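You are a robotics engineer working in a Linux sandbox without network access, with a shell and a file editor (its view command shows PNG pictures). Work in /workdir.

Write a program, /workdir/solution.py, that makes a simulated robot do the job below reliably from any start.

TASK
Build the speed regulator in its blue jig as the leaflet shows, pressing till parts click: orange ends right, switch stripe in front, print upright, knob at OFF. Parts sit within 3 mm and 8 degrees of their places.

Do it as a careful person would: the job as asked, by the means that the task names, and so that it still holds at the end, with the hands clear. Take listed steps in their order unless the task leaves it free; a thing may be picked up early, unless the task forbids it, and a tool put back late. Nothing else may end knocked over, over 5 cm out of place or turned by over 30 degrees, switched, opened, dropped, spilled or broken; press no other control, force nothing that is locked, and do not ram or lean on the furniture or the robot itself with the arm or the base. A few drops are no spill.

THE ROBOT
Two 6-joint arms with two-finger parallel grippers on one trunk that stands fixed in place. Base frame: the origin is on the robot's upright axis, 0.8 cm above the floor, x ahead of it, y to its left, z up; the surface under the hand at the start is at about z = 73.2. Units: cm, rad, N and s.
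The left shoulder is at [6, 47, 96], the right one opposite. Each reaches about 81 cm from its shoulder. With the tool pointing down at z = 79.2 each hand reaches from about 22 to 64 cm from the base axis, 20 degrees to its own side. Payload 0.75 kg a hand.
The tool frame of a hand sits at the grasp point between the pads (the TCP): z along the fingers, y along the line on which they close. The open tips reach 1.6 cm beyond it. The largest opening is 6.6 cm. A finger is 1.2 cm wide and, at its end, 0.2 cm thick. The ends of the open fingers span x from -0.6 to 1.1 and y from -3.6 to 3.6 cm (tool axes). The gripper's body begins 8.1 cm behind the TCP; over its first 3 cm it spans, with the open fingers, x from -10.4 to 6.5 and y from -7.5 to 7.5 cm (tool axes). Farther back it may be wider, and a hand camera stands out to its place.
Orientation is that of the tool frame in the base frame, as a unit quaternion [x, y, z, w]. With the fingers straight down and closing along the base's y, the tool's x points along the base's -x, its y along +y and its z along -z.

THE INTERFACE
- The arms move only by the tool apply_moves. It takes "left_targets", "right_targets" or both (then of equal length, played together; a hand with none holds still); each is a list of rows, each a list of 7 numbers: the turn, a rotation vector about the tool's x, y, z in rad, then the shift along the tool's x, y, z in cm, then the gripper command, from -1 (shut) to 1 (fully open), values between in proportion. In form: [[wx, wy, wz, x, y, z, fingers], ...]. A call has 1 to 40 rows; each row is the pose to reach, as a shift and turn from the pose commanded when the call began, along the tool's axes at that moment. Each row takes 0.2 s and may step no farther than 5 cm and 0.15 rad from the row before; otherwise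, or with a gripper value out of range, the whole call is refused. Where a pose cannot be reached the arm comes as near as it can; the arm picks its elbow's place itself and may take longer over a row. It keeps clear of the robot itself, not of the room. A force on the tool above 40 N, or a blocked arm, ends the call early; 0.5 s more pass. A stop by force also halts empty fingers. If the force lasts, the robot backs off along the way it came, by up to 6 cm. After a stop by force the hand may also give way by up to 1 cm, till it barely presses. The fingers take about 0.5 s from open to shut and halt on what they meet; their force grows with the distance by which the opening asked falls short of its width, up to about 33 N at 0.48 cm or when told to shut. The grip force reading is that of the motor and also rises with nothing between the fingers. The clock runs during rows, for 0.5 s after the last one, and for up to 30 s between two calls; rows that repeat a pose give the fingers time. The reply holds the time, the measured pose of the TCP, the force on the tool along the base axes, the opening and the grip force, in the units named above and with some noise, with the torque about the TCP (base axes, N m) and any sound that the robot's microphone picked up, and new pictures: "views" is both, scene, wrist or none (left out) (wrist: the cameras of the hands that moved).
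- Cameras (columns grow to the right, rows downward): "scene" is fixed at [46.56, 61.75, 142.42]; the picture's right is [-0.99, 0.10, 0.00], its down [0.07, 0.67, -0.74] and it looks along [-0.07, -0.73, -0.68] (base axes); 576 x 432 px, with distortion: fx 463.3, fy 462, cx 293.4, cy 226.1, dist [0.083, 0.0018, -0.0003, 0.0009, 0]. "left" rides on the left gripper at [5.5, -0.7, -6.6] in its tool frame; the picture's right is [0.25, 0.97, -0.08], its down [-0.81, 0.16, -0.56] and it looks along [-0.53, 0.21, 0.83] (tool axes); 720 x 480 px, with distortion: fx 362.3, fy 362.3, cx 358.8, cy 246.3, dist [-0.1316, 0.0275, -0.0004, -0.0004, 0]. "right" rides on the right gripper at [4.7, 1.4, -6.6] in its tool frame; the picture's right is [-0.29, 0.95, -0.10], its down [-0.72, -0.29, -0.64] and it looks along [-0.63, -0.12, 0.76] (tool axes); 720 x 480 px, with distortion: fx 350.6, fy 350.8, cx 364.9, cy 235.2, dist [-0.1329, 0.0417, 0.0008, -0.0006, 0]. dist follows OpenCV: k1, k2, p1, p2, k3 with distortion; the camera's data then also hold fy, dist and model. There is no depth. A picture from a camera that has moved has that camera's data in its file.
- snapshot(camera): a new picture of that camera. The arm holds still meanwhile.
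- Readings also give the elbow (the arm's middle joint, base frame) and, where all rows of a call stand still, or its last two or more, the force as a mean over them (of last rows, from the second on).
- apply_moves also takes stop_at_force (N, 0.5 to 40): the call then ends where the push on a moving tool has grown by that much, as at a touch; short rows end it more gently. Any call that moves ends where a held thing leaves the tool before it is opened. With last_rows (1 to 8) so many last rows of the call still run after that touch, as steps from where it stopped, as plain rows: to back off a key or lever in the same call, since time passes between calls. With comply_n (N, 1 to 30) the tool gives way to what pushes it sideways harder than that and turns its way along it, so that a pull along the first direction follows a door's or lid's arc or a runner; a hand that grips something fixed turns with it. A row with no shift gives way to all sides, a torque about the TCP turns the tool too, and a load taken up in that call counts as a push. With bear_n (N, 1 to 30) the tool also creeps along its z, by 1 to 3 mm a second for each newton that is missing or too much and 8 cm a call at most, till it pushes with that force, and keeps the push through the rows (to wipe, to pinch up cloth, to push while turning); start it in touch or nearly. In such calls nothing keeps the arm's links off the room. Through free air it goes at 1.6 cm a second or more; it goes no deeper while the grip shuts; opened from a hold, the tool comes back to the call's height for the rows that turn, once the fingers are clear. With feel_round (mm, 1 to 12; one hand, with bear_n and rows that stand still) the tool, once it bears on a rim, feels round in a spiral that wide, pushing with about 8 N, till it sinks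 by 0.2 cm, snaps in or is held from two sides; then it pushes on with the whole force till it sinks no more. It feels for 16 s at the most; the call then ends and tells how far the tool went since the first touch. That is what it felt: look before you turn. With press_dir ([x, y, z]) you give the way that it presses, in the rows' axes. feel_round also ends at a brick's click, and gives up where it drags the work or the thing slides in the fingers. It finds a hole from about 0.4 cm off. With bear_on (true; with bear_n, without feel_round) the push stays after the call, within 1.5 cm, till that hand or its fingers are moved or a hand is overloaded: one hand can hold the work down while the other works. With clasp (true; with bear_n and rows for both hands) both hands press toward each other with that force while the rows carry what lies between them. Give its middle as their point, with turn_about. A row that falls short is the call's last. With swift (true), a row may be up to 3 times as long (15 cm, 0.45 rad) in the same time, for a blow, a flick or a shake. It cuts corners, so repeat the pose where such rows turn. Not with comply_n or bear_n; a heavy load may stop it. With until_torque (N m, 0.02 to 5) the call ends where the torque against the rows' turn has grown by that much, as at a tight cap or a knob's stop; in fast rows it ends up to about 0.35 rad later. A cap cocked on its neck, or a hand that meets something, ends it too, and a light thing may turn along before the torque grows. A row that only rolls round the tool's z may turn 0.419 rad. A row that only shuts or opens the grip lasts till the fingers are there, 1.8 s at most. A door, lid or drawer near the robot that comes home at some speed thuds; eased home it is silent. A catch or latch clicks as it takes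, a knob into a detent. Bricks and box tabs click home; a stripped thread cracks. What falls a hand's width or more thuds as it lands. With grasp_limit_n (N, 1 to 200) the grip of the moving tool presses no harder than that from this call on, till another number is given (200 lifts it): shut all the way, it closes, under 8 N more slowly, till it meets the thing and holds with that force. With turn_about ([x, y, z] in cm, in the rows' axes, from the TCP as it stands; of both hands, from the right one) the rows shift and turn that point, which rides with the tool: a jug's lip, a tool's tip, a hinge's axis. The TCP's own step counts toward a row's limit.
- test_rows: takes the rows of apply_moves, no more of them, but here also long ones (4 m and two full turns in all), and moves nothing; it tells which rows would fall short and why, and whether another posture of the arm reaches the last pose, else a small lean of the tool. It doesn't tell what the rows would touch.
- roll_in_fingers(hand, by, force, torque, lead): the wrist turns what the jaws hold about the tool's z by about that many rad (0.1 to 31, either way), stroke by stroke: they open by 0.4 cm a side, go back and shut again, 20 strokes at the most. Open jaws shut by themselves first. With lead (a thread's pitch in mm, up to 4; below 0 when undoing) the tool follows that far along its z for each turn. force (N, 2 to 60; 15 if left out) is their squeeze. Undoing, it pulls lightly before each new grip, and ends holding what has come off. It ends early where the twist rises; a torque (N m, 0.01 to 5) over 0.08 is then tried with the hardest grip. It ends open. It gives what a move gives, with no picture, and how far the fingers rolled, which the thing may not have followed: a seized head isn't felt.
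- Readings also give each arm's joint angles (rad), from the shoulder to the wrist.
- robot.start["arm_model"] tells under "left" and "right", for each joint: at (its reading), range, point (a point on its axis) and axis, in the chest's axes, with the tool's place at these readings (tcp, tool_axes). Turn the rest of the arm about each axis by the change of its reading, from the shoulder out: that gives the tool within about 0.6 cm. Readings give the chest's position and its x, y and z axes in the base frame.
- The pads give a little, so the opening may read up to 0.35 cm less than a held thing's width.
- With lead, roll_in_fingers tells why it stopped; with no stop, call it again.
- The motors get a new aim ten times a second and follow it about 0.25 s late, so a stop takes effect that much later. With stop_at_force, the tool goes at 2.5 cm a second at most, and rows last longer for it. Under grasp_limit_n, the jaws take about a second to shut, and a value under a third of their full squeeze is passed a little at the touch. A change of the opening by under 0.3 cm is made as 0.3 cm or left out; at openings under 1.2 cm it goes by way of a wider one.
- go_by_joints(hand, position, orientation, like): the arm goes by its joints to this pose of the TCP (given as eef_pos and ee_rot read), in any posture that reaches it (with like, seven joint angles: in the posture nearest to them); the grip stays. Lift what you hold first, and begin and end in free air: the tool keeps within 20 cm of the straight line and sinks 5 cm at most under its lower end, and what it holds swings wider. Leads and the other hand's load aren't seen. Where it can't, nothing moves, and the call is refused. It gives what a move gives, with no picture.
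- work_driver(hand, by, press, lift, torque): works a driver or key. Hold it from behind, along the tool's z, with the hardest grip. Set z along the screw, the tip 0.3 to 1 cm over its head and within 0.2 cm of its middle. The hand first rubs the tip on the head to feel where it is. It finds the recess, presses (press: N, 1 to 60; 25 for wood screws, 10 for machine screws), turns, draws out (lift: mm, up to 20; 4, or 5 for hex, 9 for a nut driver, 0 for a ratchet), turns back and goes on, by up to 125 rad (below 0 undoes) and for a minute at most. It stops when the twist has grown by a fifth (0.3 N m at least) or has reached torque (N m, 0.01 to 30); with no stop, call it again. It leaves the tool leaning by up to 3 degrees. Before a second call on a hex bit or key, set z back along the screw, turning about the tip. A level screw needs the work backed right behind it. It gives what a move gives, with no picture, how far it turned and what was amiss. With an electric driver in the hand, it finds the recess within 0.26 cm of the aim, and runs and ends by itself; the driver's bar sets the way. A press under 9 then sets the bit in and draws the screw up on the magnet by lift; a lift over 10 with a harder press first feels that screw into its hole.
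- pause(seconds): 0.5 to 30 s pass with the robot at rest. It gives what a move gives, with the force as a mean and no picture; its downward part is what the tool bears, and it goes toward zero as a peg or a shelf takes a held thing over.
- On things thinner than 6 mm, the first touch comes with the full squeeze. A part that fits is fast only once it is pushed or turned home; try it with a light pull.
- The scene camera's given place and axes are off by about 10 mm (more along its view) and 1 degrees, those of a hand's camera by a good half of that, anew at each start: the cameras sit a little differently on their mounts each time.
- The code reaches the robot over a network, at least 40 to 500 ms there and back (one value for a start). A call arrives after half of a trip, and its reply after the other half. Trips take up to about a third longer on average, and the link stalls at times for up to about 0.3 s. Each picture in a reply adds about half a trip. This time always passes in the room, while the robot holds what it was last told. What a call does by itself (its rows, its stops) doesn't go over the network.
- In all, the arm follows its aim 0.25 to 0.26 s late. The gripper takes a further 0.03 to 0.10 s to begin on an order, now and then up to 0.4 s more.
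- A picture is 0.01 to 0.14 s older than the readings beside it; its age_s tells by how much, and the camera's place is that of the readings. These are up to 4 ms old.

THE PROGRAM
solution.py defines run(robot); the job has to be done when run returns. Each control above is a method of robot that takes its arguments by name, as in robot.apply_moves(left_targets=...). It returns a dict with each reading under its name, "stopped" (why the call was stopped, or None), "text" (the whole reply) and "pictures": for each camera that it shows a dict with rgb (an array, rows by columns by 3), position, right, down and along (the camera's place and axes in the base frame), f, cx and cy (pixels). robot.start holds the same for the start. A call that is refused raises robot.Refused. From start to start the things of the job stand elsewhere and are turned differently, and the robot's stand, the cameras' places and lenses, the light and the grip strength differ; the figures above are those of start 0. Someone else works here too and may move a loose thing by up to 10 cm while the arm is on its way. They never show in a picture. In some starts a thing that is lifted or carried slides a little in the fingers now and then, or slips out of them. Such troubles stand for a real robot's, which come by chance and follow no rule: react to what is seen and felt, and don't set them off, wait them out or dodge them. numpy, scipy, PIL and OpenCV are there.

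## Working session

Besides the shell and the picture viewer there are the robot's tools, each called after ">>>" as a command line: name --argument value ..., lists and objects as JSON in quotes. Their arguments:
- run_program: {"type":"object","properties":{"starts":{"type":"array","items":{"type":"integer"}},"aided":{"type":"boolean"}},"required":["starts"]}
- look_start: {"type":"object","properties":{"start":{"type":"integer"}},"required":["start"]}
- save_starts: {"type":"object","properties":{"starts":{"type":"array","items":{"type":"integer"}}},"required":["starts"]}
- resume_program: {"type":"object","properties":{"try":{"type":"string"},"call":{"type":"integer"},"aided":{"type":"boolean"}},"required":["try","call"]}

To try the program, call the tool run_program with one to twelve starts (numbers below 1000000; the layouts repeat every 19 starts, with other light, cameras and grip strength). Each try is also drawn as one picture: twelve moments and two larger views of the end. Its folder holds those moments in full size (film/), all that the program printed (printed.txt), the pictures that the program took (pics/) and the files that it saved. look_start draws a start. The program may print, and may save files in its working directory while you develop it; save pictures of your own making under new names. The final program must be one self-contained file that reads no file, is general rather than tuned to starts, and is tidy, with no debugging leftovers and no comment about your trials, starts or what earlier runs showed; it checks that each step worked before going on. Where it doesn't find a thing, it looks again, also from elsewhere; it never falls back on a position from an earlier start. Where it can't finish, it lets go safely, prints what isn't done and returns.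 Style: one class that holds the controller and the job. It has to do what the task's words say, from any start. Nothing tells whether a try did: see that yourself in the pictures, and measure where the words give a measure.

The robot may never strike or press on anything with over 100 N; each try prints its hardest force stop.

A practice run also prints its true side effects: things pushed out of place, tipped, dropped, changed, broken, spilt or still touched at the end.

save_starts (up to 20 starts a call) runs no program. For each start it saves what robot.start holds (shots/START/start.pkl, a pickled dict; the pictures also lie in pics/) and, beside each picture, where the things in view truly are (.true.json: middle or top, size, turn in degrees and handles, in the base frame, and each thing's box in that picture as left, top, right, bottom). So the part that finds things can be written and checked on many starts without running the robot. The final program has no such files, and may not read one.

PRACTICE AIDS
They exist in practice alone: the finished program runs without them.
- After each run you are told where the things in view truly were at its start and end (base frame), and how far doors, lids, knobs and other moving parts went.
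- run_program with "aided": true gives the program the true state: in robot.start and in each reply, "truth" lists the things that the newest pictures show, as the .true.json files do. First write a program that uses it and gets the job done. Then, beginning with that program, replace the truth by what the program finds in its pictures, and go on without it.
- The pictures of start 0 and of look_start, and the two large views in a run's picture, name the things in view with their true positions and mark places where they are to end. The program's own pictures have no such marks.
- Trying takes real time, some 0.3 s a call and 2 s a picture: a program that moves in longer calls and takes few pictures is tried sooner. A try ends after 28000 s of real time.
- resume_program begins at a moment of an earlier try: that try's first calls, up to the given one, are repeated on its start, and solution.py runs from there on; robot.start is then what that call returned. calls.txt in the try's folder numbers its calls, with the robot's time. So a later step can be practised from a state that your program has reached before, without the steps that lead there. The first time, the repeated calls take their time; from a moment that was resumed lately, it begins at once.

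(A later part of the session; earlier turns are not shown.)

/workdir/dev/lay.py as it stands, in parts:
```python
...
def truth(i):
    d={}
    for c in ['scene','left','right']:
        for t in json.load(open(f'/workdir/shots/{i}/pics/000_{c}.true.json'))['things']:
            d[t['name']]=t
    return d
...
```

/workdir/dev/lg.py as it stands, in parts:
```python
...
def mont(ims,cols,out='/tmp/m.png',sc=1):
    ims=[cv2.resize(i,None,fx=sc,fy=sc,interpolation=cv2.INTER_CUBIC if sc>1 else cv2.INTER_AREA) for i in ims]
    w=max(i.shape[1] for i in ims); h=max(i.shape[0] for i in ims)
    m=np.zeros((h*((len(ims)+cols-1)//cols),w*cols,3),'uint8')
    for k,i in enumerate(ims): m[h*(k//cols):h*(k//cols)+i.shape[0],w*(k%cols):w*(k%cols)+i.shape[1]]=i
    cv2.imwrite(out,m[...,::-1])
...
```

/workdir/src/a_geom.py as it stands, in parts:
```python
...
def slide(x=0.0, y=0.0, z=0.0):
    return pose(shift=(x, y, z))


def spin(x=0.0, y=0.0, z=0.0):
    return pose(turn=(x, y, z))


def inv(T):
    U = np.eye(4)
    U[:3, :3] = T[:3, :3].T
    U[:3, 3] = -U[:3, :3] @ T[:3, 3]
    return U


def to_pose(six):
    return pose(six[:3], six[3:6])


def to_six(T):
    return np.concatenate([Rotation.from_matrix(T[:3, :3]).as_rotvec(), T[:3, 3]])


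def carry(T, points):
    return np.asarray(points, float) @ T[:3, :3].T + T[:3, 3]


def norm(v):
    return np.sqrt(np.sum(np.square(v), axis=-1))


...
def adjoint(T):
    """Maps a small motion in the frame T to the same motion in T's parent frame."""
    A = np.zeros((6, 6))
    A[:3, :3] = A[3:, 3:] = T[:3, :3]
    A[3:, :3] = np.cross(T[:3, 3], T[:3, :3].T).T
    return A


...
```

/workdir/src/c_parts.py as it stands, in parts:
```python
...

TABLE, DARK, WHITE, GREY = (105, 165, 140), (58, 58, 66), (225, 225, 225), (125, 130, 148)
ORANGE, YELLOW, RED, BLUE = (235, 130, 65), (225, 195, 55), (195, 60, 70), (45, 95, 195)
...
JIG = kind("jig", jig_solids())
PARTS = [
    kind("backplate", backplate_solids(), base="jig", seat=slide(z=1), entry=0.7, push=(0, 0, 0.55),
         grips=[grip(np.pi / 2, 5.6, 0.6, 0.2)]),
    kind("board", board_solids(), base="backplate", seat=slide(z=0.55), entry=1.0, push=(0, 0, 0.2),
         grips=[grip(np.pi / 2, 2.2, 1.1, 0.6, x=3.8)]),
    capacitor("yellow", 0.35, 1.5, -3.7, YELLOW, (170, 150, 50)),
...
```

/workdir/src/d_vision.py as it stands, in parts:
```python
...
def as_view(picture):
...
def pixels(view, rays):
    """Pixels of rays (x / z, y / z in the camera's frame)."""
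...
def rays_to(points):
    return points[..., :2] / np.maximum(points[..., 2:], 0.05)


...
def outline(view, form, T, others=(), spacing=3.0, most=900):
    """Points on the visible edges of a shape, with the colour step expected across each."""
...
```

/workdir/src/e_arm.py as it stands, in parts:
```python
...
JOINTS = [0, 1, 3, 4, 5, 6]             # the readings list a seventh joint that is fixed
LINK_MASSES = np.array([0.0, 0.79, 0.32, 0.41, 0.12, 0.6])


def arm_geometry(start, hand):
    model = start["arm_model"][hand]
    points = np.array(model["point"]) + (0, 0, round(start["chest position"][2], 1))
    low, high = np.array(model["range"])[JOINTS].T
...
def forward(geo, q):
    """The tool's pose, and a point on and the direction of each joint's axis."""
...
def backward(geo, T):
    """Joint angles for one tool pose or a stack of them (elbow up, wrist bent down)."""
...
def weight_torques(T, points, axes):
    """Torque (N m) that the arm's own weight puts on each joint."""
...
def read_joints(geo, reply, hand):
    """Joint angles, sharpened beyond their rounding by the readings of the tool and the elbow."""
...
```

```bash
cd /workdir && sed -i 's/(105, 165, 140), (58/(113, 157, 146), (58/' src/c_parts.py && cat > src/m_class.py <<'EOF'
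class RegulatorBuilder:
    """Keeps a map of the bench and of the arms' errors, moves the arms and builds the regulator."""

    def __init__(self, robot):
        self.robot = robot
        self.x, self.sigma, self.covariance = np.zeros(0), np.zeros(0), np.zeros((0, 0))
        self.sightings = []
        self.table = self.frame(None, slide(z=TABLE_HEIGHT), (0, 0, 0, 0, 0, 1.5))
        self.arms = [self.new_arm(hand) for hand in ("left", "right")]
        self.things = {k.name: Record(**vars(k), frame=None, state="lost") for k in (JIG, *PARTS)}
        self.jig = self.things["jig"]

    def new_arm(self, hand):
        start = self.robot.start
        geo = arm_geometry(start, hand)
        q = read_joints(geo, start, hand)
        mount = inv(forward(geo, q)[0]) @ as_view(start["pictures"][hand]).given
        return Record(name=hand, geo=geo, q=q, aim=q.copy(), way=np.zeros(6), opening=OPEN,
                      width=start[hand + "_grip_width"], told_mount=mount, mount=mount, held=None,
                      base=self.frame(None, slide(*geo.shoulder), (0.004,) * 3 + (0.2,) * 3),
                      offsets=self.unknowns([0.04] * 6), sag=self.unknowns([0, 0.001, 0.002, 0.01, 0.01, 0.01]),
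                      flange=self.unknowns([0.008] * 3 + [0.1] * 3))

EOF
cat > src/n_map.py <<'EOF'
    # ------------------------------------------------------------ the map: one fit over all sightings

    def unknowns(self, sigma):
        """Adds unknowns, zero for now with these standard deviations, and tells where they stand."""
        sigma = np.maximum(sigma, 1e-5)
        at = len(self.x) + np.arange(len(sigma))
        self.x, self.sigma = np.append(self.x, 0 * sigma), np.append(self.sigma, sigma)
        self.covariance = np.pad(self.covariance, (0, len(sigma)))
        self.covariance[at, at] = sigma ** 2
        return at

    def frame(self, parent, nominal, sigma, in_hand=False):
        """An uncertain pose in its parent frame, or without a parent in the base or the tool frame."""
        return Record(parent=parent, nominal=nominal, at=self.unknowns(sigma), in_hand=in_hand)

    def chain(self, frame):
        """A frame's pose, the unknowns that it rests on, and the motion that each of them gives it."""
        T, at, motions = self.chain(frame.parent) if frame.parent else (np.eye(4), frame.at[:0], np.zeros((6, 0)))
        x = self.x[frame.at]
        T = T @ frame.nominal @ slide(*x[3:])
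        return T @ spin(*x[:3]), np.concatenate([at, frame.at]), np.hstack([motions, adjoint(T)])

    def tool_chain(self, arm, q, torques):
        B, at, motions = self.chain(arm.base)
        B = B @ slide(*-arm.geo.shoulder)
        T, points, axes = forward(arm.geo, q + self.x[arm.offsets] + self.x[arm.sag] * torques)
        joints = adjoint(B) @ np.vstack([axes.T, np.cross(points, axes).T])
        return (B @ T @ to_pose(self.x[arm.flange]), np.concatenate([at, arm.offsets, arm.sag, arm.flange]),
                np.hstack([motions, joints, joints * torques, adjoint(B @ T)]))

    def camera_chain(self, shot):
        T, at, motions = self.tool_chain(shot.arm, shot.q, shot.torques)
        return (T @ to_pose(self.x[shot.at]) @ shot.arm.mount, np.concatenate([at, shot.at]),
                np.hstack([motions, adjoint(T)]))

    def seen_from(self, shot, frame, camera=None):
        """A frame's pose in a shot's camera, with its unknowns and their motions in that frame."""
        T, at, motions = self.chain(frame)
        if frame.in_hand:
            return inv(shot.arm.mount) @ T, at, adjoint(inv(T)) @ motions
        C, camera_at, camera_motions = camera or self.camera_chain(shot)
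        return inv(C) @ T, np.concatenate([at, camera_at]), adjoint(inv(T)) @ np.hstack([motions, -camera_motions])

    def where(self, thing):
        T = self.chain(thing.frame)[0]
        return self.tool(thing.holder) @ T if thing.frame.in_hand else T

    def tool(self, arm):
        """Where the fingers truly are."""
        return self.tool_chain(arm, arm.q, weight_torques(*forward(arm.geo, arm.q)))[0]

    def level(self):
        return self.chain(self.table)[0][2, 3]

    def joints_for(self, arm, T):
        """Joint readings at which the fingers are truly at T (one pose or a stack)."""
        B = self.chain(arm.base)[0] @ slide(*-arm.geo.shoulder)
        q = backward(arm.geo, inv(B) @ T @ inv(to_pose(self.x[arm.flange]))) - self.x[arm.offsets]
        return q - self.x[arm.sag] * weight_torques(*forward(arm.geo, q)) if q.ndim == 1 else q

    def note(self, shot, frame, fit):
        """Keeps what a fit tells; no fit counts as better than the pictures' own faults allow."""
        values, vectors = np.linalg.eigh(fit.info * np.outer(FIT_FLOOR, FIT_FLOOR))
        values = np.maximum(values, 1e-9)
        root = np.sqrt(values / (values + 2))[:, None] * vectors.T / FIT_FLOOR
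        bias = vectors.T @ (fit.push * FIT_FLOOR) / np.sqrt(values * (values + 2))
        self.sightings.append(Record(shot=shot, frame=frame, back=inv(fit.T), root=root, bias=bias, misfit=0.0))

    def solve(self, rounds=2, doubt=1.0):
        """Gauss-Newton steps on all unknowns; with doubt 1 a sighting far off counts for next to nothing."""
        for _ in range(rounds):
            H, slope, cameras = np.diag(self.sigma ** -2.0), self.x / self.sigma ** 2, {}
            for s in self.sightings:
                if id(s.shot) not in cameras:
                    cameras[id(s.shot)] = self.camera_chain(s.shot)
                T, at, motions = self.seen_from(s.shot, s.frame, cameras[id(s.shot)])
                errors, J = s.root @ to_six(s.back @ T) + s.bias, s.root @ motions
                s.misfit = errors @ errors
                weight = (1 + s.misfit / 20) ** -doubt
                H[np.ix_(at, at)] += weight * J.T @ J
                slope[at] += weight * J.T @ errors
            scale = np.outer(self.sigma, self.sigma)
            self.covariance = np.linalg.inv(H * scale) * scale
            self.x = self.x - self.covariance @ slope

EOF
cat > src/o_move.py <<'EOF'
    # ------------------------------------------------------------ moving

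    def send(self, arm, aims, opening=None):
        """Plays joint aims as rows; False if the robot ended the move early."""
        arm.opening = arm.opening if opening is None else min(opening, OPEN)
        for first in range(0, len(aims), 40):
            batch = aims[first:first + 40]
            origin = inv(forward(arm.geo, arm.aim)[0])
            rows = [[*map(float, to_six(origin @ forward(arm.geo, q)[0])), float(2 * arm.opening / OPEN - 1)]
                    for q in batch]
            reply = self.robot.apply_moves(**{arm.name + "_targets": rows})
            arm.q, arm.aim = read_joints(arm.geo, reply, arm.name), batch[-1]
            arm.width, arm.force = reply[arm.name + "_grip_width"], np.array(reply[arm.name + "_force"])
            if reply["stopped"] or "out of reach" in reply["text"]:
                arm.aim = arm.q.copy()
                return False
        return True

    def follow(self, arm, path, opening=None, trust=1.0):
        """Goes along joint angles, aiming ahead of each joint by as much as it trails.

        Where the arm ends tells anew what it has been told; trust is how much that counts."""
        aims, turned = [arm.aim], arm.q
        slack = arm.aim - arm.q - trailing(arm.geo, arm.q, arm.way)
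        for q in path:
            moved = np.abs(q - turned) > 0.001
            arm.way, turned = np.where(moved, np.sign(q - turned), arm.way), np.where(moved, q, turned)
            aims += joint_steps(arm.geo, aims[-1], q + trailing(arm.geo, q, arm.way))
        done = self.send(arm, aims[1:] + aims[-1:], opening)
        if done:
            arm.aim = arm.aim + trust * (arm.q + trailing(arm.geo, arm.q, arm.way) - arm.aim)
        return done

    def line(self, arm, start, goal, step=3.0):
        """Joint angles that take the tool straight from the joint angles start to the pose goal."""
        end = self.joints_for(arm, goal)
        a, b = forward(arm.geo, start)[0][:3, 3], forward(arm.geo, end)[0][:3, 3]
        count = int(max(norm(b - a) / step, np.abs(end - start).max() / 0.11)) + 1
        path = []
        for t in np.arange(1, count) / count:
            q = start + t * (end - start)
            T = forward(arm.geo, q)[0]
            T[:3, 3] = a + t * (b - a)
            straight = backward(arm.geo, T)
            path.append(straight if joint_room(arm.geo, straight) > 0 and np.abs(straight - q).max() < 1 else q)
        return path + [end]

EOF
cat >> src/e_arm.py <<'EOF'
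def trailing(geo, q, way):
    """By how much each joint's aim has to lead it, from its weight and its friction, when it goes that way."""
    torques = weight_torques(*forward(geo, q))
    return way * (FRICTION + LOAD_FRICTION * np.abs(torques)) - DROOP * torques


def joint_room(geo, q):
    """The least distance (rad) of the joints from their stops and from a straight elbow or wrist."""
    low = np.maximum(geo.low, (-9, -9, 0.35, -2, 0.2, -9))
    high = np.minimum(geo.high, (9, 9, 2.6, 2, 2.1, 9))
    return np.minimum(q - low, high - q).min(-1) - 0.02


def joint_steps(geo, start, end):
    """Joint angles up to end, in steps that a row may take."""
    for count in itertools.count(1):
        steps = [start + (end - start) * k / count for k in range(count + 1)]
        poses = [forward(geo, q)[0] for q in steps]
        changes = np.array([to_six(inv(a) @ b) for a, b in zip(poses, poses[1:])])
        if norm(changes[:, :3]).max() < 0.14 and norm(changes[:, 3:]).max() < 4.5:
            return steps[1:]


EOF
python3 - <<'EOF'
s=open('/workdir/src/e_arm.py').read()
s=s.replace("0.12, 0.6])\n","""0.12, 0.6])
STIFFNESS = np.array([160, 265, 380, 50, 100, 50.0])            # N m / rad
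FRICTION = np.array([2.5, 6.8, 7.5, 3.5, 4.5, 4.0]) / 1000      # rad
LOAD_FRICTION = np.array([0, 1.8, 0, 0, 0, 0]) / 1000           # rad / N m
DROOP = np.array([0, 2.2, 1.0, 0, 8.0, 0]) / 1000               # rad / N m
""")
open('/workdir/src/e_arm.py','w').write(s)
s=open('/workdir/src/a_geom.py').read()
s=s.replace("Rotation.from_matrix(T[:3, :3]).as_rotvec(), T[:3, 3]","cv2.Rodrigues(T[:3, :3])[0][:, 0], T[:3, 3]")
s=s.replace("    A[3:, :3] = np.cross(T[:3, 3], T[:3, :3].T).T\n","    x, y, z = T[:3, 3]\n    A[3:, :3] = np.array([[0, -z, y], [z, 0, -x], [-y, x, 0]]) @ T[:3, :3]\n")
open('/workdir/src/a_geom.py','w').write(s)
s=open('/workdir/src/o_move.py').read()
s=s.replace("        slack = arm.aim - arm.q - trailing(arm.geo, arm.q, arm.way)\n","")
open('/workdir/src/o_move.py','w').write(s)
EOF
cat > src/l_consts.py <<'EOF'
# ---------------------------------------------------------------- the controller and the job

OPEN = 6.6
TABLE_HEIGHT = 73.8                     # a first guess; the cameras measure it
FIT_FLOOR = np.array([0.002] * 3 + [0.012] * 3)
# Where the left hand looks from, as x, y, height, lean outward and heading; the right one mirrors it.
SURVEY = [(31, 14, 20, -0.2, -0.3), (42, 12, 20, 0.0, -0.4), (52, 17, 20, 0.1, -0.1),
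          (55, 36, 20, 0.05, 0.3), (42, 36, 20, 0.0, 0.3), (31, 36, 20, -0.15, 0.0)]
REST = (30, 40, 24, 0.0, 0.0)


EOF
cat > dev/rec.py <<'EOF'
# ---- dev: record replies
import pickle as _pk, time as _tm, traceback as _tb
np.set_printoptions(precision=3, suppress=True, linewidth=170)
class Recorder:
    def __init__(s, robot):
        s.r=robot; s.start=robot.start; s.Refused=robot.Refused; s.f=open('log.pkl','wb'); s.n=0; s.keep('start',{},robot.start); s.truth={}
    def keep(s,name,kw,rep):
        r=dict(rep); r['pictures']={h:dict(c,rgb=cv2.imencode('.png',c['rgb'])[1]) for h,c in rep.get('pictures',{}).items()}
        _pk.dump((name,kw,r),s.f); s.f.flush(); s.last=rep
    def __getattr__(s,name):
        def call(**kw):
            rep=getattr(s.r,name)(**kw); s.n+=1; s.keep(name,kw,rep)
            for t in rep.get('truth') or []: s.truth[t['name']]=t
            return rep
        return call
EOF
cat > dev/x_survey.py <<'EOF'
def run(robot):
    robot=Recorder(robot); b=RegulatorBuilder(robot)
    def st(arm,x,y,h,lean,head):
        s=np.sign(arm.geo.shoulder[1]); return slide(x,s*y,b.level()+h)@spin(z=s*head)@spin(y=np.pi-lean)
    for arm in b.arms[::-1]: b.follow(arm,b.line(arm,arm.q,st(arm,*REST)))
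    for arm in b.arms:
        for p in SURVEY:
            ok=b.follow(arm,b.line(arm,arm.q,st(arm,*p))); robot.snapshot(camera=arm.name)
            if not ok: print('stop',p)
EOF
cat > build.sh <<'EOF'
#!/bin/bash
# build.sh [dev-file ...]: concatenates src and the given dev pieces into solution.py
cd /workdir; cat src/*.py > solution.py
for f in "$@"; do cat dev/$f.py >> solution.py; done
python3 -m py_compile solution.py && wc -l solution.py; rm -rf __pycache__
EOF
chmod +x build.sh; ./build.sh rec x_survey
```

```text
788 solution.py
```

>>> run_program --starts '[1,10]' --aided true

```text
start 1: the program ran to its end; ended at 30 s after 26 calls; force stops 0; side effects: none; picture: runs/014_start1/film.png
truly, at the start (base frame, cm): regulator backplate middle [41.4, 36.6, 75.4], turned -94.0 degrees; circuit board middle [53.1, 34.5, 76.7], turned -86.0 degrees; yellow capacitor middle [46.0, -1.6, 75.3], turned -95.0 degrees; red capacitor middle [60.1, -13.2, 75.4], turned 111.0 degrees; blue capacitor middle [44.4, -7.1, 75.5], turned 98.0 degrees; rotary switch middle [56.4, -16.6, 76.6], turned -32.0 degrees; regulator cover middle [55.2, -4.0, 75.8], turned -92.0 degrees; regulator knob middle [37.7, -4.3, 75.4], turned -75.0 degrees; regulator leaflet middle [79.2, 11.3, 87.8], turned -100.0 degrees
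truly, at the end (base frame, cm): regulator backplate middle [41.4, 36.6, 75.4], turned -94.0 degrees; circuit board middle [53.1, 34.5, 76.7], turned -86.0 degrees; yellow capacitor middle [46.0, -1.6, 75.3], turned -95.0 degrees; red capacitor middle [60.1, -13.2, 75.4], turned 111.0 degrees; blue capacitor middle [44.4, -7.1, 75.5], turned 98.0 degrees; rotary switch middle [56.4, -16.6, 76.6], turned -32.0 degrees; regulator cover middle [55.2, -4.0, 75.8], turned -92.0 degrees; regulator knob middle [37.7, -4.3, 75.4], turned -75.0 degrees

start 10: the program ran to its end; ended at 30 s after 26 calls; force stops 0; side effects: none; picture: runs/014_start10/film.png
truly, at the start (base frame, cm): regulator backplate middle [40.5, 19.0, 74.7], turned -53.0 degrees; circuit board middle [57.2, 27.5, 76.0], turned -87.0 degrees; yellow capacitor middle [46.6, -4.5, 74.7], turned -60.0 degrees; red capacitor middle [46.6, -18.9, 74.8], turned 89.0 degrees; blue capacitor middle [45.8, -12.9, 74.9], turned 116.0 degrees; rotary switch middle [43.9, -28.0, 75.9], turned -73.0 degrees; regulator cover middle [57.3, -13.5, 75.1], turned -67.0 degrees; regulator knob middle [69.1, -17.6, 74.8], turned -57.0 degrees
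truly, at the end (base frame, cm): regulator backplate middle [40.5, 19.0, 74.7], turned -53.0 degrees; circuit board middle [57.2, 27.5, 76.0], turned -87.0 degrees; yellow capacitor middle [46.6, -4.5, 74.7], turned -60.0 degrees; red capacitor middle [46.6, -18.9, 74.8], turned 89.0 degrees; blue capacitor middle [45.8, -12.9, 74.9], turned 116.0 degrees; rotary switch middle [43.9, -28.0, 75.9], turned -73.0 degrees; regulator cover middle [57.3, -13.5, 75.1], turned -67.0 degrees; regulator knob middle [69.1, -17.6, 74.8], turned -57.0 degrees
```

```bash
cd /workdir/dev && cat > eng2.py <<'EOF'
import sys,pickle,json,time,glob,os
for f in sorted(glob.glob('/workdir/src/*.py')): pass
exec(compile(''.join(open(f).read() for f in sorted(glob.glob('/workdir/src/*.py'))),'/tmp/all.py','exec'))
open('/tmp/all.py','w').write(''.join(open(f).read() for f in sorted(glob.glob('/workdir/src/*.py'))))
from lg import mont
cv2.setNumThreads(1)
np.set_printoptions(precision=3,suppress=True,linewidth=170)
def rundir(r): return sorted(glob.glob('/workdir/runs/'+(r if '_' in r else '*_start'+r)))[-1]
def load(r):
    L=[]
    with open(rundir(r)+'/log.pkl','rb') as f:
        while True:
            try: L.append(pickle.load(f))
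            except EOFError: return L
def dec(rep):
    r=dict(rep); r['pictures']={h:dict(c,rgb=cv2.imdecode(c['rgb'],1)) for h,c in rep['pictures'].items()}; return r
class End(BaseException): pass
class Replay:
    class Refused(Exception): pass
    def __init__(s,r,upto=None):
        s.L=load(r)[:upto]; s.n=0; s.start=s.last=dec(s.L[0][2]); s.truth={t['name']:t for t in s.start.get('truth') or []}
    def __getattr__(s,name):
        def call(**kw):
            s.n+=1
            if s.n>=len(s.L): raise End('log over')
            if s.L[s.n][0]!=name or set(kw)!=set(s.L[s.n][1]): raise End('diverged at %d: %s vs %s'%(s.n,name,s.L[s.n][0]))
            s.last=rep=dec(s.L[s.n][2])
            for t in rep.get('truth') or []: s.truth[t['name']]=t
            return rep
        return call
def draw(v,items,sc=2,box=None,others=(),pad=12):
    pts=[]
    for k,(form,T) in enumerate(items):
        l=outline(v,form,T,list(others)+[i for j,i in enumerate(items) if j!=k],spacing=3,most=3000); pts.append(pixels(v,rays_to(carry(T,l.points))))
    P=np.vstack(pts)
    if box is None:
        lo=np.maximum(P.min(0)-pad,0).astype(int); hi=np.minimum(P.max(0)+pad,v.size).astype(int)
    else: lo,hi=np.array(box[:2]),np.array(box[2:])
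    if sc>20: sc=sc/max(hi-lo)
    im=cv2.resize(np.float32(v.rgb[lo[1]:hi[1],lo[0]:hi[0]]),None,fx=sc,fy=sc,interpolation=cv2.INTER_CUBIC)
    im=np.ascontiguousarray((255*(im.clip(0,255)/255)**.75).astype('uint8'))
    for k,P in enumerate(pts):
        for p in P: cv2.circle(im,tuple(int(x) for x in ((p-lo+.5)*sc-.5)*16),14,[(255,0,255),(255,255,0),(0,255,255),(255,0,0)][k%4],-1,cv2.LINE_AA,4)
    return im
EOF
cat > t.py <<'EOF'
from eng2 import *
L=load('10'); mont([c['rgb'] for e in L[1:] for c in dec(e[2])['pictures'].values()],3,sc=.6)
print(L[-1][2].keys())
EOF
python3 t.py
```

```text
dict_keys(['stopped', 'text', 'taken', 'truth', 'pictures'])
```

View /tmp/m.png

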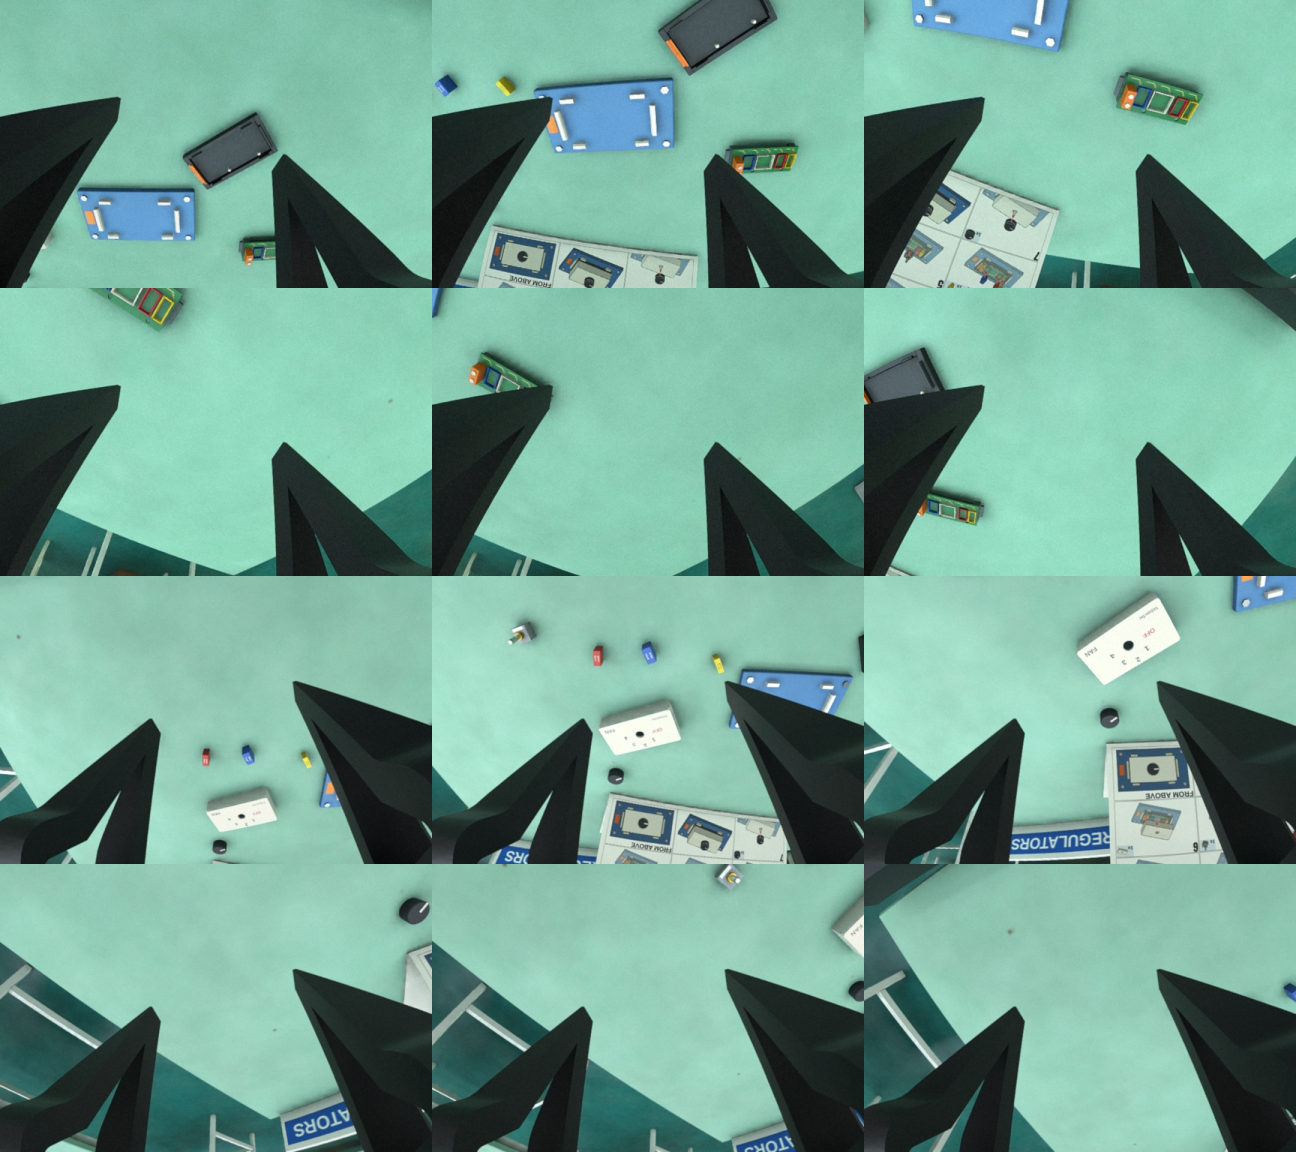

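```bash
cd /workdir && python3 - <<'EOF'
s=open('src/l_consts.py').read()
a=s.index('SURVEY'); b=s.index('REST')
s=s[:a]+"""SURVEY = [(32, 31, 22, -0.15, -0.1), (43, 33, 22, -0.05, -0.3), (54, 31, 21, 0.1, -0.1),
          (52, 16, 21, 0.15, -0.45), (43, 8, 21, 0.0, -0.4), (32, 9, 22, -0.15, -0.15)]
"""+s[b:]
open('src/l_consts.py','w').write(s)
s=open('dev/x_survey.py').read()
s+="        b.follow(arm,b.line(arm,arm.q,st(arm,*REST)))\n"
open('dev/x_survey.py','w').write(s)
EOF
./build.sh rec x_survey
```

```text
789 solution.py
```

>>> run_program --starts '[95,96,97,98,99,100,102,103,107,109,110,111]' --aided true

```text
start 95: the program ran to its end; ended at 34 s after 28 calls; force stops 0; side effects: none; picture: runs/015_start95/film.png
truly, at the start (base frame, cm): regulator backplate middle [60.2, 21.3, 75.2], turned 80.0 degrees; circuit board middle [56.5, -15.7, 74.1], turned -116.0 degrees; yellow capacitor middle [34.0, -6.1, 74.0], turned -88.0 degrees; red capacitor middle [38.5, -13.0, 74.1], turned 60.0 degrees; blue capacitor middle [46.4, -32.3, 74.2], turned -65.0 degrees; rotary switch middle [37.7, -20.7, 75.2], turned -95.0 degrees; regulator cover middle [40.8, 21.1, 74.4], turned 73.0 degrees; regulator knob middle [48.1, -10.0, 74.1], turned -79.0 degrees
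truly, at the end (base frame, cm): regulator backplate middle [60.2, 21.3, 75.2], turned 80.0 degrees; circuit board middle [56.5, -15.7, 74.1], turned -116.0 degrees; yellow capacitor middle [34.0, -6.1, 74.0], turned -88.0 degrees; red capacitor middle [38.5, -13.0, 74.1], turned 60.0 degrees; blue capacitor middle [46.4, -32.3, 74.2], turned -65.0 degrees; rotary switch middle [37.7, -20.7, 75.2], turned -95.0 degrees; regulator cover middle [40.8, 21.1, 74.4], turned 73.0 degrees; regulator knob middle [48.1, -10.0, 74.1], turned -79.0 degrees

start 96: the program ran to its end; ended at 32 s after 28 calls; force stops 0; side effects: none; picture: runs/015_start96/film.png
truly, at the start (base frame, cm): regulator backplate middle [41.4, 36.6, 75.4], turned -94.0 degrees; circuit board middle [53.1, 34.5, 76.7], turned -86.0 degrees; yellow capacitor middle [46.0, -1.6, 75.3], turned -95.0 degrees; red capacitor middle [60.1, -13.2, 75.4], turned 111.0 degrees; blue capacitor middle [44.4, -7.1, 75.5], turned 98.0 degrees; rotary switch middle [56.4, -16.6, 76.6], turned -32.0 degrees; regulator cover middle [55.2, -4.0, 75.8], turned -92.0 degrees; regulator knob middle [37.7, -4.3, 75.4], turned -75.0 degrees
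truly, at the end (base frame, cm): regulator backplate middle [41.4, 36.6, 75.4], turned -94.0 degrees; circuit board middle [53.1, 34.5, 76.7], turned -86.0 degrees; yellow capacitor middle [46.0, -1.6, 75.3], turned -95.0 degrees; red capacitor middle [60.1, -13.2, 75.4], turned 111.0 degrees; blue capacitor middle [44.4, -7.1, 75.5], turned 98.0 degrees; rotary switch middle [56.4, -16.6, 76.6], turned -32.0 degrees; regulator cover middle [55.2, -4.0, 75.8], turned -92.0 degrees; regulator knob middle [37.7, -4.3, 75.4], turned -75.0 degrees

start 97: the program ran to its end; ended at 41 s after 28 calls; force stops 0; side effects: none; picture: runs/015_start97/film.png
truly, at the start (base frame, cm): regulator backplate middle [52.5, 37.6, 75.0], turned 93.0 degrees; circuit board middle [58.8, -1.4, 73.9], turned -72.0 degrees; yellow capacitor middle [37.2, 3.6, 73.8], turned 73.0 degrees; red capacitor middle [42.5, 10.0, 73.9], turned 119.0 degrees; blue capacitor middle [57.3, -11.1, 74.0], turned -65.0 degrees; rotary switch middle [52.9, -15.5, 75.0], turned -104.0 degrees; regulator cover middle [36.4, 28.5, 74.2], turned 60.0 degrees; regulator knob middle [65.0, -18.2, 73.9], turned -88.0 degrees
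truly, at the end (base frame, cm): regulator backplate middle [52.5, 37.6, 75.0], turned 93.0 degrees; circuit board middle [58.8, -1.4, 73.9], turned -72.0 degrees; yellow capacitor middle [37.2, 3.6, 73.8], turned 73.0 degrees; red capacitor middle [42.5, 10.0, 73.9], turned 119.0 degrees; blue capacitor middle [57.3, -11.1, 74.0], turned -65.0 degrees; rotary switch middle [52.9, -15.5, 75.0], turned -104.0 degrees; regulator cover middle [36.4, 28.5, 74.2], turned 60.0 degrees; regulator knob middle [65.0, -18.2, 73.9], turned -88.0 degrees

start 98: the program ran to its end; ended at 42 s after 28 calls; force stops 0; side effects: none; picture: runs/015_start98/film.png
truly, at the start (base frame, cm): regulator backplate middle [33.9, 15.1, 74.8], turned -67.0 degrees; circuit board middle [58.1, 29.3, 75.9], turned -99.0 degrees; yellow capacitor middle [36.9, -9.1, 74.8], turned 116.0 degrees; red capacitor middle [42.6, -10.1, 74.9], turned 90.0 degrees; blue capacitor middle [43.5, 0.4, 75.0], turned -61.0 degrees; rotary switch middle [37.9, -14.0, 76.0], turned -57.0 degrees; regulator cover middle [57.5, -10.5, 75.2], turned -87.0 degrees; regulator knob middle [67.9, -18.8, 74.9], turned -72.0 degrees
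truly, at the end (base frame, cm): regulator backplate middle [33.9, 15.1, 74.8], turned -67.0 degrees; circuit board middle [58.1, 29.3, 75.9], turned -99.0 degrees; yellow capacitor middle [36.9, -9.1, 74.8], turned 116.0 degrees; red capacitor middle [42.6, -10.1, 74.9], turned 90.0 degrees; blue capacitor middle [43.5, 0.4, 75.0], turned -61.0 degrees; rotary switch middle [37.9, -14.0, 76.0], turned -57.0 degrees; regulator cover middle [57.5, -10.5, 75.2], turned -87.0 degrees; regulator knob middle [67.9, -18.8, 74.9], turned -72.0 degrees

start 99: the program ran to its end; ended at 33 s after 28 calls; force stops 0; side effects: none; picture: runs/015_start99/film.png
truly, at the start (base frame, cm): regulator backplate middle [39.7, 19.0, 74.0], turned -60.0 degrees; circuit board middle [60.2, 22.8, 75.3], turned -91.0 degrees; yellow capacitor middle [48.3, -8.5, 73.9], turned -125.0 degrees; red capacitor middle [65.8, -16.6, 74.0], turned 84.0 degrees; blue capacitor middle [32.6, -11.8, 74.1], turned -120.0 degrees; rotary switch middle [51.6, -26.7, 75.2], turned -100.0 degrees; regulator cover middle [55.4, -12.5, 74.4], turned -96.0 degrees; regulator knob middle [40.6, -11.4, 74.0], turned -65.0 degrees
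truly, at the end (base frame, cm): regulator backplate middle [39.7, 19.0, 74.0], turned -60.0 degrees; circuit board middle [60.2, 22.8, 75.3], turned -91.0 degrees; yellow capacitor middle [48.3, -8.5, 73.9], turned -125.0 degrees; red capacitor middle [65.8, -16.6, 74.0], turned 84.0 degrees; blue capacitor middle [32.6, -11.8, 74.1], turned -120.0 degrees; rotary switch middle [51.6, -26.7, 75.2], turned -100.0 degrees; regulator cover middle [55.4, -12.5, 74.4], turned -96.0 degrees; regulator knob middle [40.6, -11.4, 74.0], turned -65.0 degrees

start 100: the program ran to its end; ended at 34 s after 28 calls; force stops 0; side effects: none; picture: runs/015_start100/film.png
truly, at the start (base frame, cm): regulator backplate middle [53.4, 35.2, 75.5], turned 108.0 degrees; circuit board middle [44.7, 37.7, 74.4], turned 102.0 degrees; yellow capacitor middle [37.7, 7.0, 74.3], turned -100.0 degrees; red capacitor middle [57.3, -12.2, 74.4], turned 102.0 degrees; blue capacitor middle [35.1, -4.4, 74.5], turned -83.0 degrees; rotary switch middle [47.8, -18.0, 75.5], turned -70.0 degrees; regulator cover middle [53.5, -2.4, 74.7], turned -76.0 degrees; regulator knob middle [43.7, 6.2, 74.4], turned -87.0 degrees; regulator leaflet middle [74.8, 20.8, 86.8], turned -92.0 degrees
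truly, at the end (base frame, cm): regulator backplate middle [53.4, 35.2, 75.5], turned 108.0 degrees; circuit board middle [44.7, 37.7, 74.4], turned 102.0 degrees; yellow capacitor middle [37.7, 7.0, 74.3], turned -100.0 degrees; red capacitor middle [57.3, -12.2, 74.4], turned 102.0 degrees; blue capacitor middle [35.1, -4.4, 74.5], turned -83.0 degrees; rotary switch middle [47.8, -18.0, 75.5], turned -70.0 degrees; regulator cover middle [53.5, -2.4, 74.7], turned -76.0 degrees; regulator knob middle [43.7, 6.2, 74.4], turned -87.0 degrees

start 102: the program ran to its end; ended at 37 s after 28 calls; force stops 0; side effects: none; picture: runs/015_start102/film.png
truly, at the start (base frame, cm): regulator backplate middle [64.0, 11.6, 76.8], turned -90.0 degrees; circuit board middle [47.9, 10.5, 75.8], turned -74.0 degrees; yellow capacitor middle [37.9, -22.9, 75.7], turned 60.0 degrees; red capacitor middle [48.8, -36.6, 75.8], turned -136.0 degrees; blue capacitor middle [51.9, -18.0, 75.9], turned -68.0 degrees; rotary switch middle [34.8, -34.9, 76.9], turned -83.0 degrees; regulator cover middle [62.4, -25.5, 76.1], turned -113.0 degrees; regulator knob middle [42.9, -22.4, 75.8], turned -111.0 degrees
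truly, at the end (base frame, cm): regulator backplate middle [64.0, 11.6, 76.8], turned -90.0 degrees; circuit board middle [47.9, 10.5, 75.8], turned -74.0 degrees; yellow capacitor middle [37.9, -22.9, 75.7], turned 60.0 degrees; red capacitor middle [48.8, -36.6, 75.8], turned -136.0 degrees; blue capacitor middle [51.9, -18.0, 75.9], turned -68.0 degrees; rotary switch middle [34.8, -34.9, 76.9], turned -83.0 degrees; regulator cover middle [62.4, -25.5, 76.1], turned -113.0 degrees; regulator knob middle [42.9, -22.4, 75.8], turned -111.0 degrees

start 103: the program ran to its end; ended at 36 s after 28 calls; force stops 0; side effects: none; picture: runs/015_start103/film.png
truly, at the start (base frame, cm): regulator backplate middle [65.4, 14.5, 76.6], turned -105.0 degrees; circuit board middle [47.7, 19.3, 75.4], turned -121.0 degrees; yellow capacitor middle [37.4, -3.9, 75.3], turned -141.0 degrees; red capacitor middle [52.9, -31.2, 75.4], turned -96.0 degrees; blue capacitor middle [51.2, -38.1, 75.5], turned 96.0 degrees; rotary switch middle [38.1, -21.7, 76.5], turned -86.0 degrees; regulator cover middle [54.7, -23.6, 75.7], turned -105.0 degrees; regulator knob middle [41.9, -12.5, 75.4], turned -92.0 degrees
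truly, at the end (base frame, cm): regulator backplate middle [65.4, 14.5, 76.6], turned -105.0 degrees; circuit board middle [47.7, 19.3, 75.4], turned -121.0 degrees; yellow capacitor middle [37.4, -3.9, 75.3], turned -141.0 degrees; red capacitor middle [52.9, -31.2, 75.4], turned -96.0 degrees; blue capacitor middle [51.2, -38.1, 75.5], turned 96.0 degrees; rotary switch middle [38.1, -21.7, 76.5], turned -86.0 degrees; regulator cover middle [54.7, -23.6, 75.7], turned -105.0 degrees; regulator knob middle [41.9, -12.5, 75.4], turned -92.0 degrees

start 107: the program ran to its end; ended at 32 s after 28 calls; force stops 0; side effects: none; picture: runs/015_start107/film.png
truly, at the start (base frame, cm): regulator backplate middle [62.0, 15.5, 75.5], turned -116.0 degrees; circuit board middle [64.6, -18.9, 74.4], turned -108.0 degrees; yellow capacitor middle [45.2, -23.1, 74.2], turned -107.0 degrees; red capacitor middle [38.9, -17.6, 74.3], turned 111.0 degrees; blue capacitor middle [52.1, -18.0, 74.4], turned 115.0 degrees; rotary switch middle [46.2, -31.5, 75.5], turned -105.0 degrees; regulator cover middle [49.2, 16.7, 74.7], turned -107.0 degrees; regulator knob middle [57.6, -37.5, 74.3], turned -99.0 degrees
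truly, at the end (base frame, cm): regulator backplate middle [62.0, 15.5, 75.5], turned -116.0 degrees; circuit board middle [64.6, -18.9, 74.4], turned -108.0 degrees; yellow capacitor middle [45.2, -23.1, 74.2], turned -107.0 degrees; red capacitor middle [38.9, -17.6, 74.3], turned 111.0 degrees; blue capacitor middle [52.1, -18.0, 74.4], turned 115.0 degrees; rotary switch middle [46.2, -31.5, 75.5], turned -105.0 degrees; regulator cover middle [49.2, 16.7, 74.7], turned -107.0 degrees; regulator knob middle [57.6, -37.5, 74.3], turned -99.0 degrees

start 109: the program ran to its end; ended at 33 s after 28 calls; force stops 0; side effects: none; picture: runs/015_start109/film.png
truly, at the start (base frame, cm): regulator backplate middle [66.0, 11.3, 76.9], turned 61.0 degrees; circuit board middle [55.8, 17.8, 75.8], turned 123.0 degrees; yellow capacitor middle [37.7, -10.6, 75.7], turned -65.0 degrees; red capacitor middle [58.6, -35.1, 75.8], turned -66.0 degrees; blue capacitor middle [44.9, -12.8, 75.9], turned -77.0 degrees; rotary switch middle [51.4, -22.3, 76.9], turned -57.0 degrees; regulator cover middle [59.5, -24.4, 76.1], turned -102.0 degrees; regulator knob middle [34.8, -21.9, 75.8], turned -58.0 degrees
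truly, at the end (base frame, cm): regulator backplate middle [66.0, 11.3, 76.9], turned 61.0 degrees; circuit board middle [55.8, 17.8, 75.8], turned 123.0 degrees; yellow capacitor middle [37.7, -10.6, 75.7], turned -65.0 degrees; red capacitor middle [58.6, -35.1, 75.8], turned -66.0 degrees; blue capacitor middle [44.9, -12.8, 75.9], turned -77.0 degrees; rotary switch middle [51.4, -22.3, 76.9], turned -57.0 degrees; regulator cover middle [59.5, -24.4, 76.1], turned -102.0 degrees; regulator knob middle [34.8, -21.9, 75.8], turned -58.0 degrees

start 110: the program ran to its end; ended at 37 s after 28 calls; force stops 0; side effects: none; picture: runs/015_start110/film.png
truly, at the start (base frame, cm): regulator backplate middle [55.3, -30.1, 75.4], turned 98.0 degrees; circuit board middle [63.1, 13.1, 76.7], turned -101.0 degrees; yellow capacitor middle [31.4, -4.8, 75.4], turned -120.0 degrees; red capacitor middle [38.4, -18.9, 75.5], turned -109.0 degrees; blue capacitor middle [48.0, -30.9, 75.6], turned 78.0 degrees; rotary switch middle [37.8, -31.4, 76.6], turned -121.0 degrees; regulator cover middle [41.0, 5.4, 75.8], turned 90.0 degrees; regulator knob middle [38.6, -24.9, 75.5], turned -120.0 degrees
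truly, at the end (base frame, cm): regulator backplate middle [55.3, -30.1, 75.4], turned 98.0 degrees; circuit board middle [63.1, 13.1, 76.7], turned -101.0 degrees; yellow capacitor middle [31.4, -4.8, 75.4], turned -120.0 degrees; red capacitor middle [38.4, -18.9, 75.5], turned -109.0 degrees; blue capacitor middle [48.0, -30.9, 75.6], turned 78.0 degrees; rotary switch middle [37.8, -31.4, 76.6], turned -121.0 degrees; regulator cover middle [41.0, 5.4, 75.8], turned 90.0 degrees; regulator knob middle [38.6, -24.9, 75.5], turned -120.0 degrees

start 111: the program ran to its end; ended at 35 s after 28 calls; force stops 0; side effects: none; picture: runs/015_start111/film.png
truly, at the start (base frame, cm): regulator backplate middle [50.1, -27.0, 75.4], turned -101.0 degrees; circuit board middle [63.4, 11.9, 76.5], turned -111.0 degrees; yellow capacitor middle [43.7, -8.3, 75.4], turned -95.0 degrees; red capacitor middle [44.5, -35.3, 75.5], turned 81.0 degrees; blue capacitor middle [57.2, -29.6, 75.6], turned -94.0 degrees; rotary switch middle [33.8, -36.7, 76.6], turned -138.0 degrees; regulator cover middle [47.3, 8.6, 75.8], turned -136.0 degrees; regulator knob middle [37.5, -10.5, 75.5], turned -82.0 degrees
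truly, at the end (base frame, cm): regulator backplate middle [50.1, -27.0, 75.4], turned -101.0 degrees; circuit board middle [63.4, 11.9, 76.5], turned -111.0 degrees; yellow capacitor middle [43.7, -8.3, 75.4], turned -95.0 degrees; red capacitor middle [44.5, -35.3, 75.5], turned 81.0 degrees; blue capacitor middle [57.2, -29.6, 75.6], turned -94.0 degrees; rotary switch middle [33.8, -36.7, 76.6], turned -138.0 degrees; regulator cover middle [47.3, 8.6, 75.8], turned -136.0 degrees; regulator knob middle [37.5, -10.5, 75.5], turned -82.0 degrees
```

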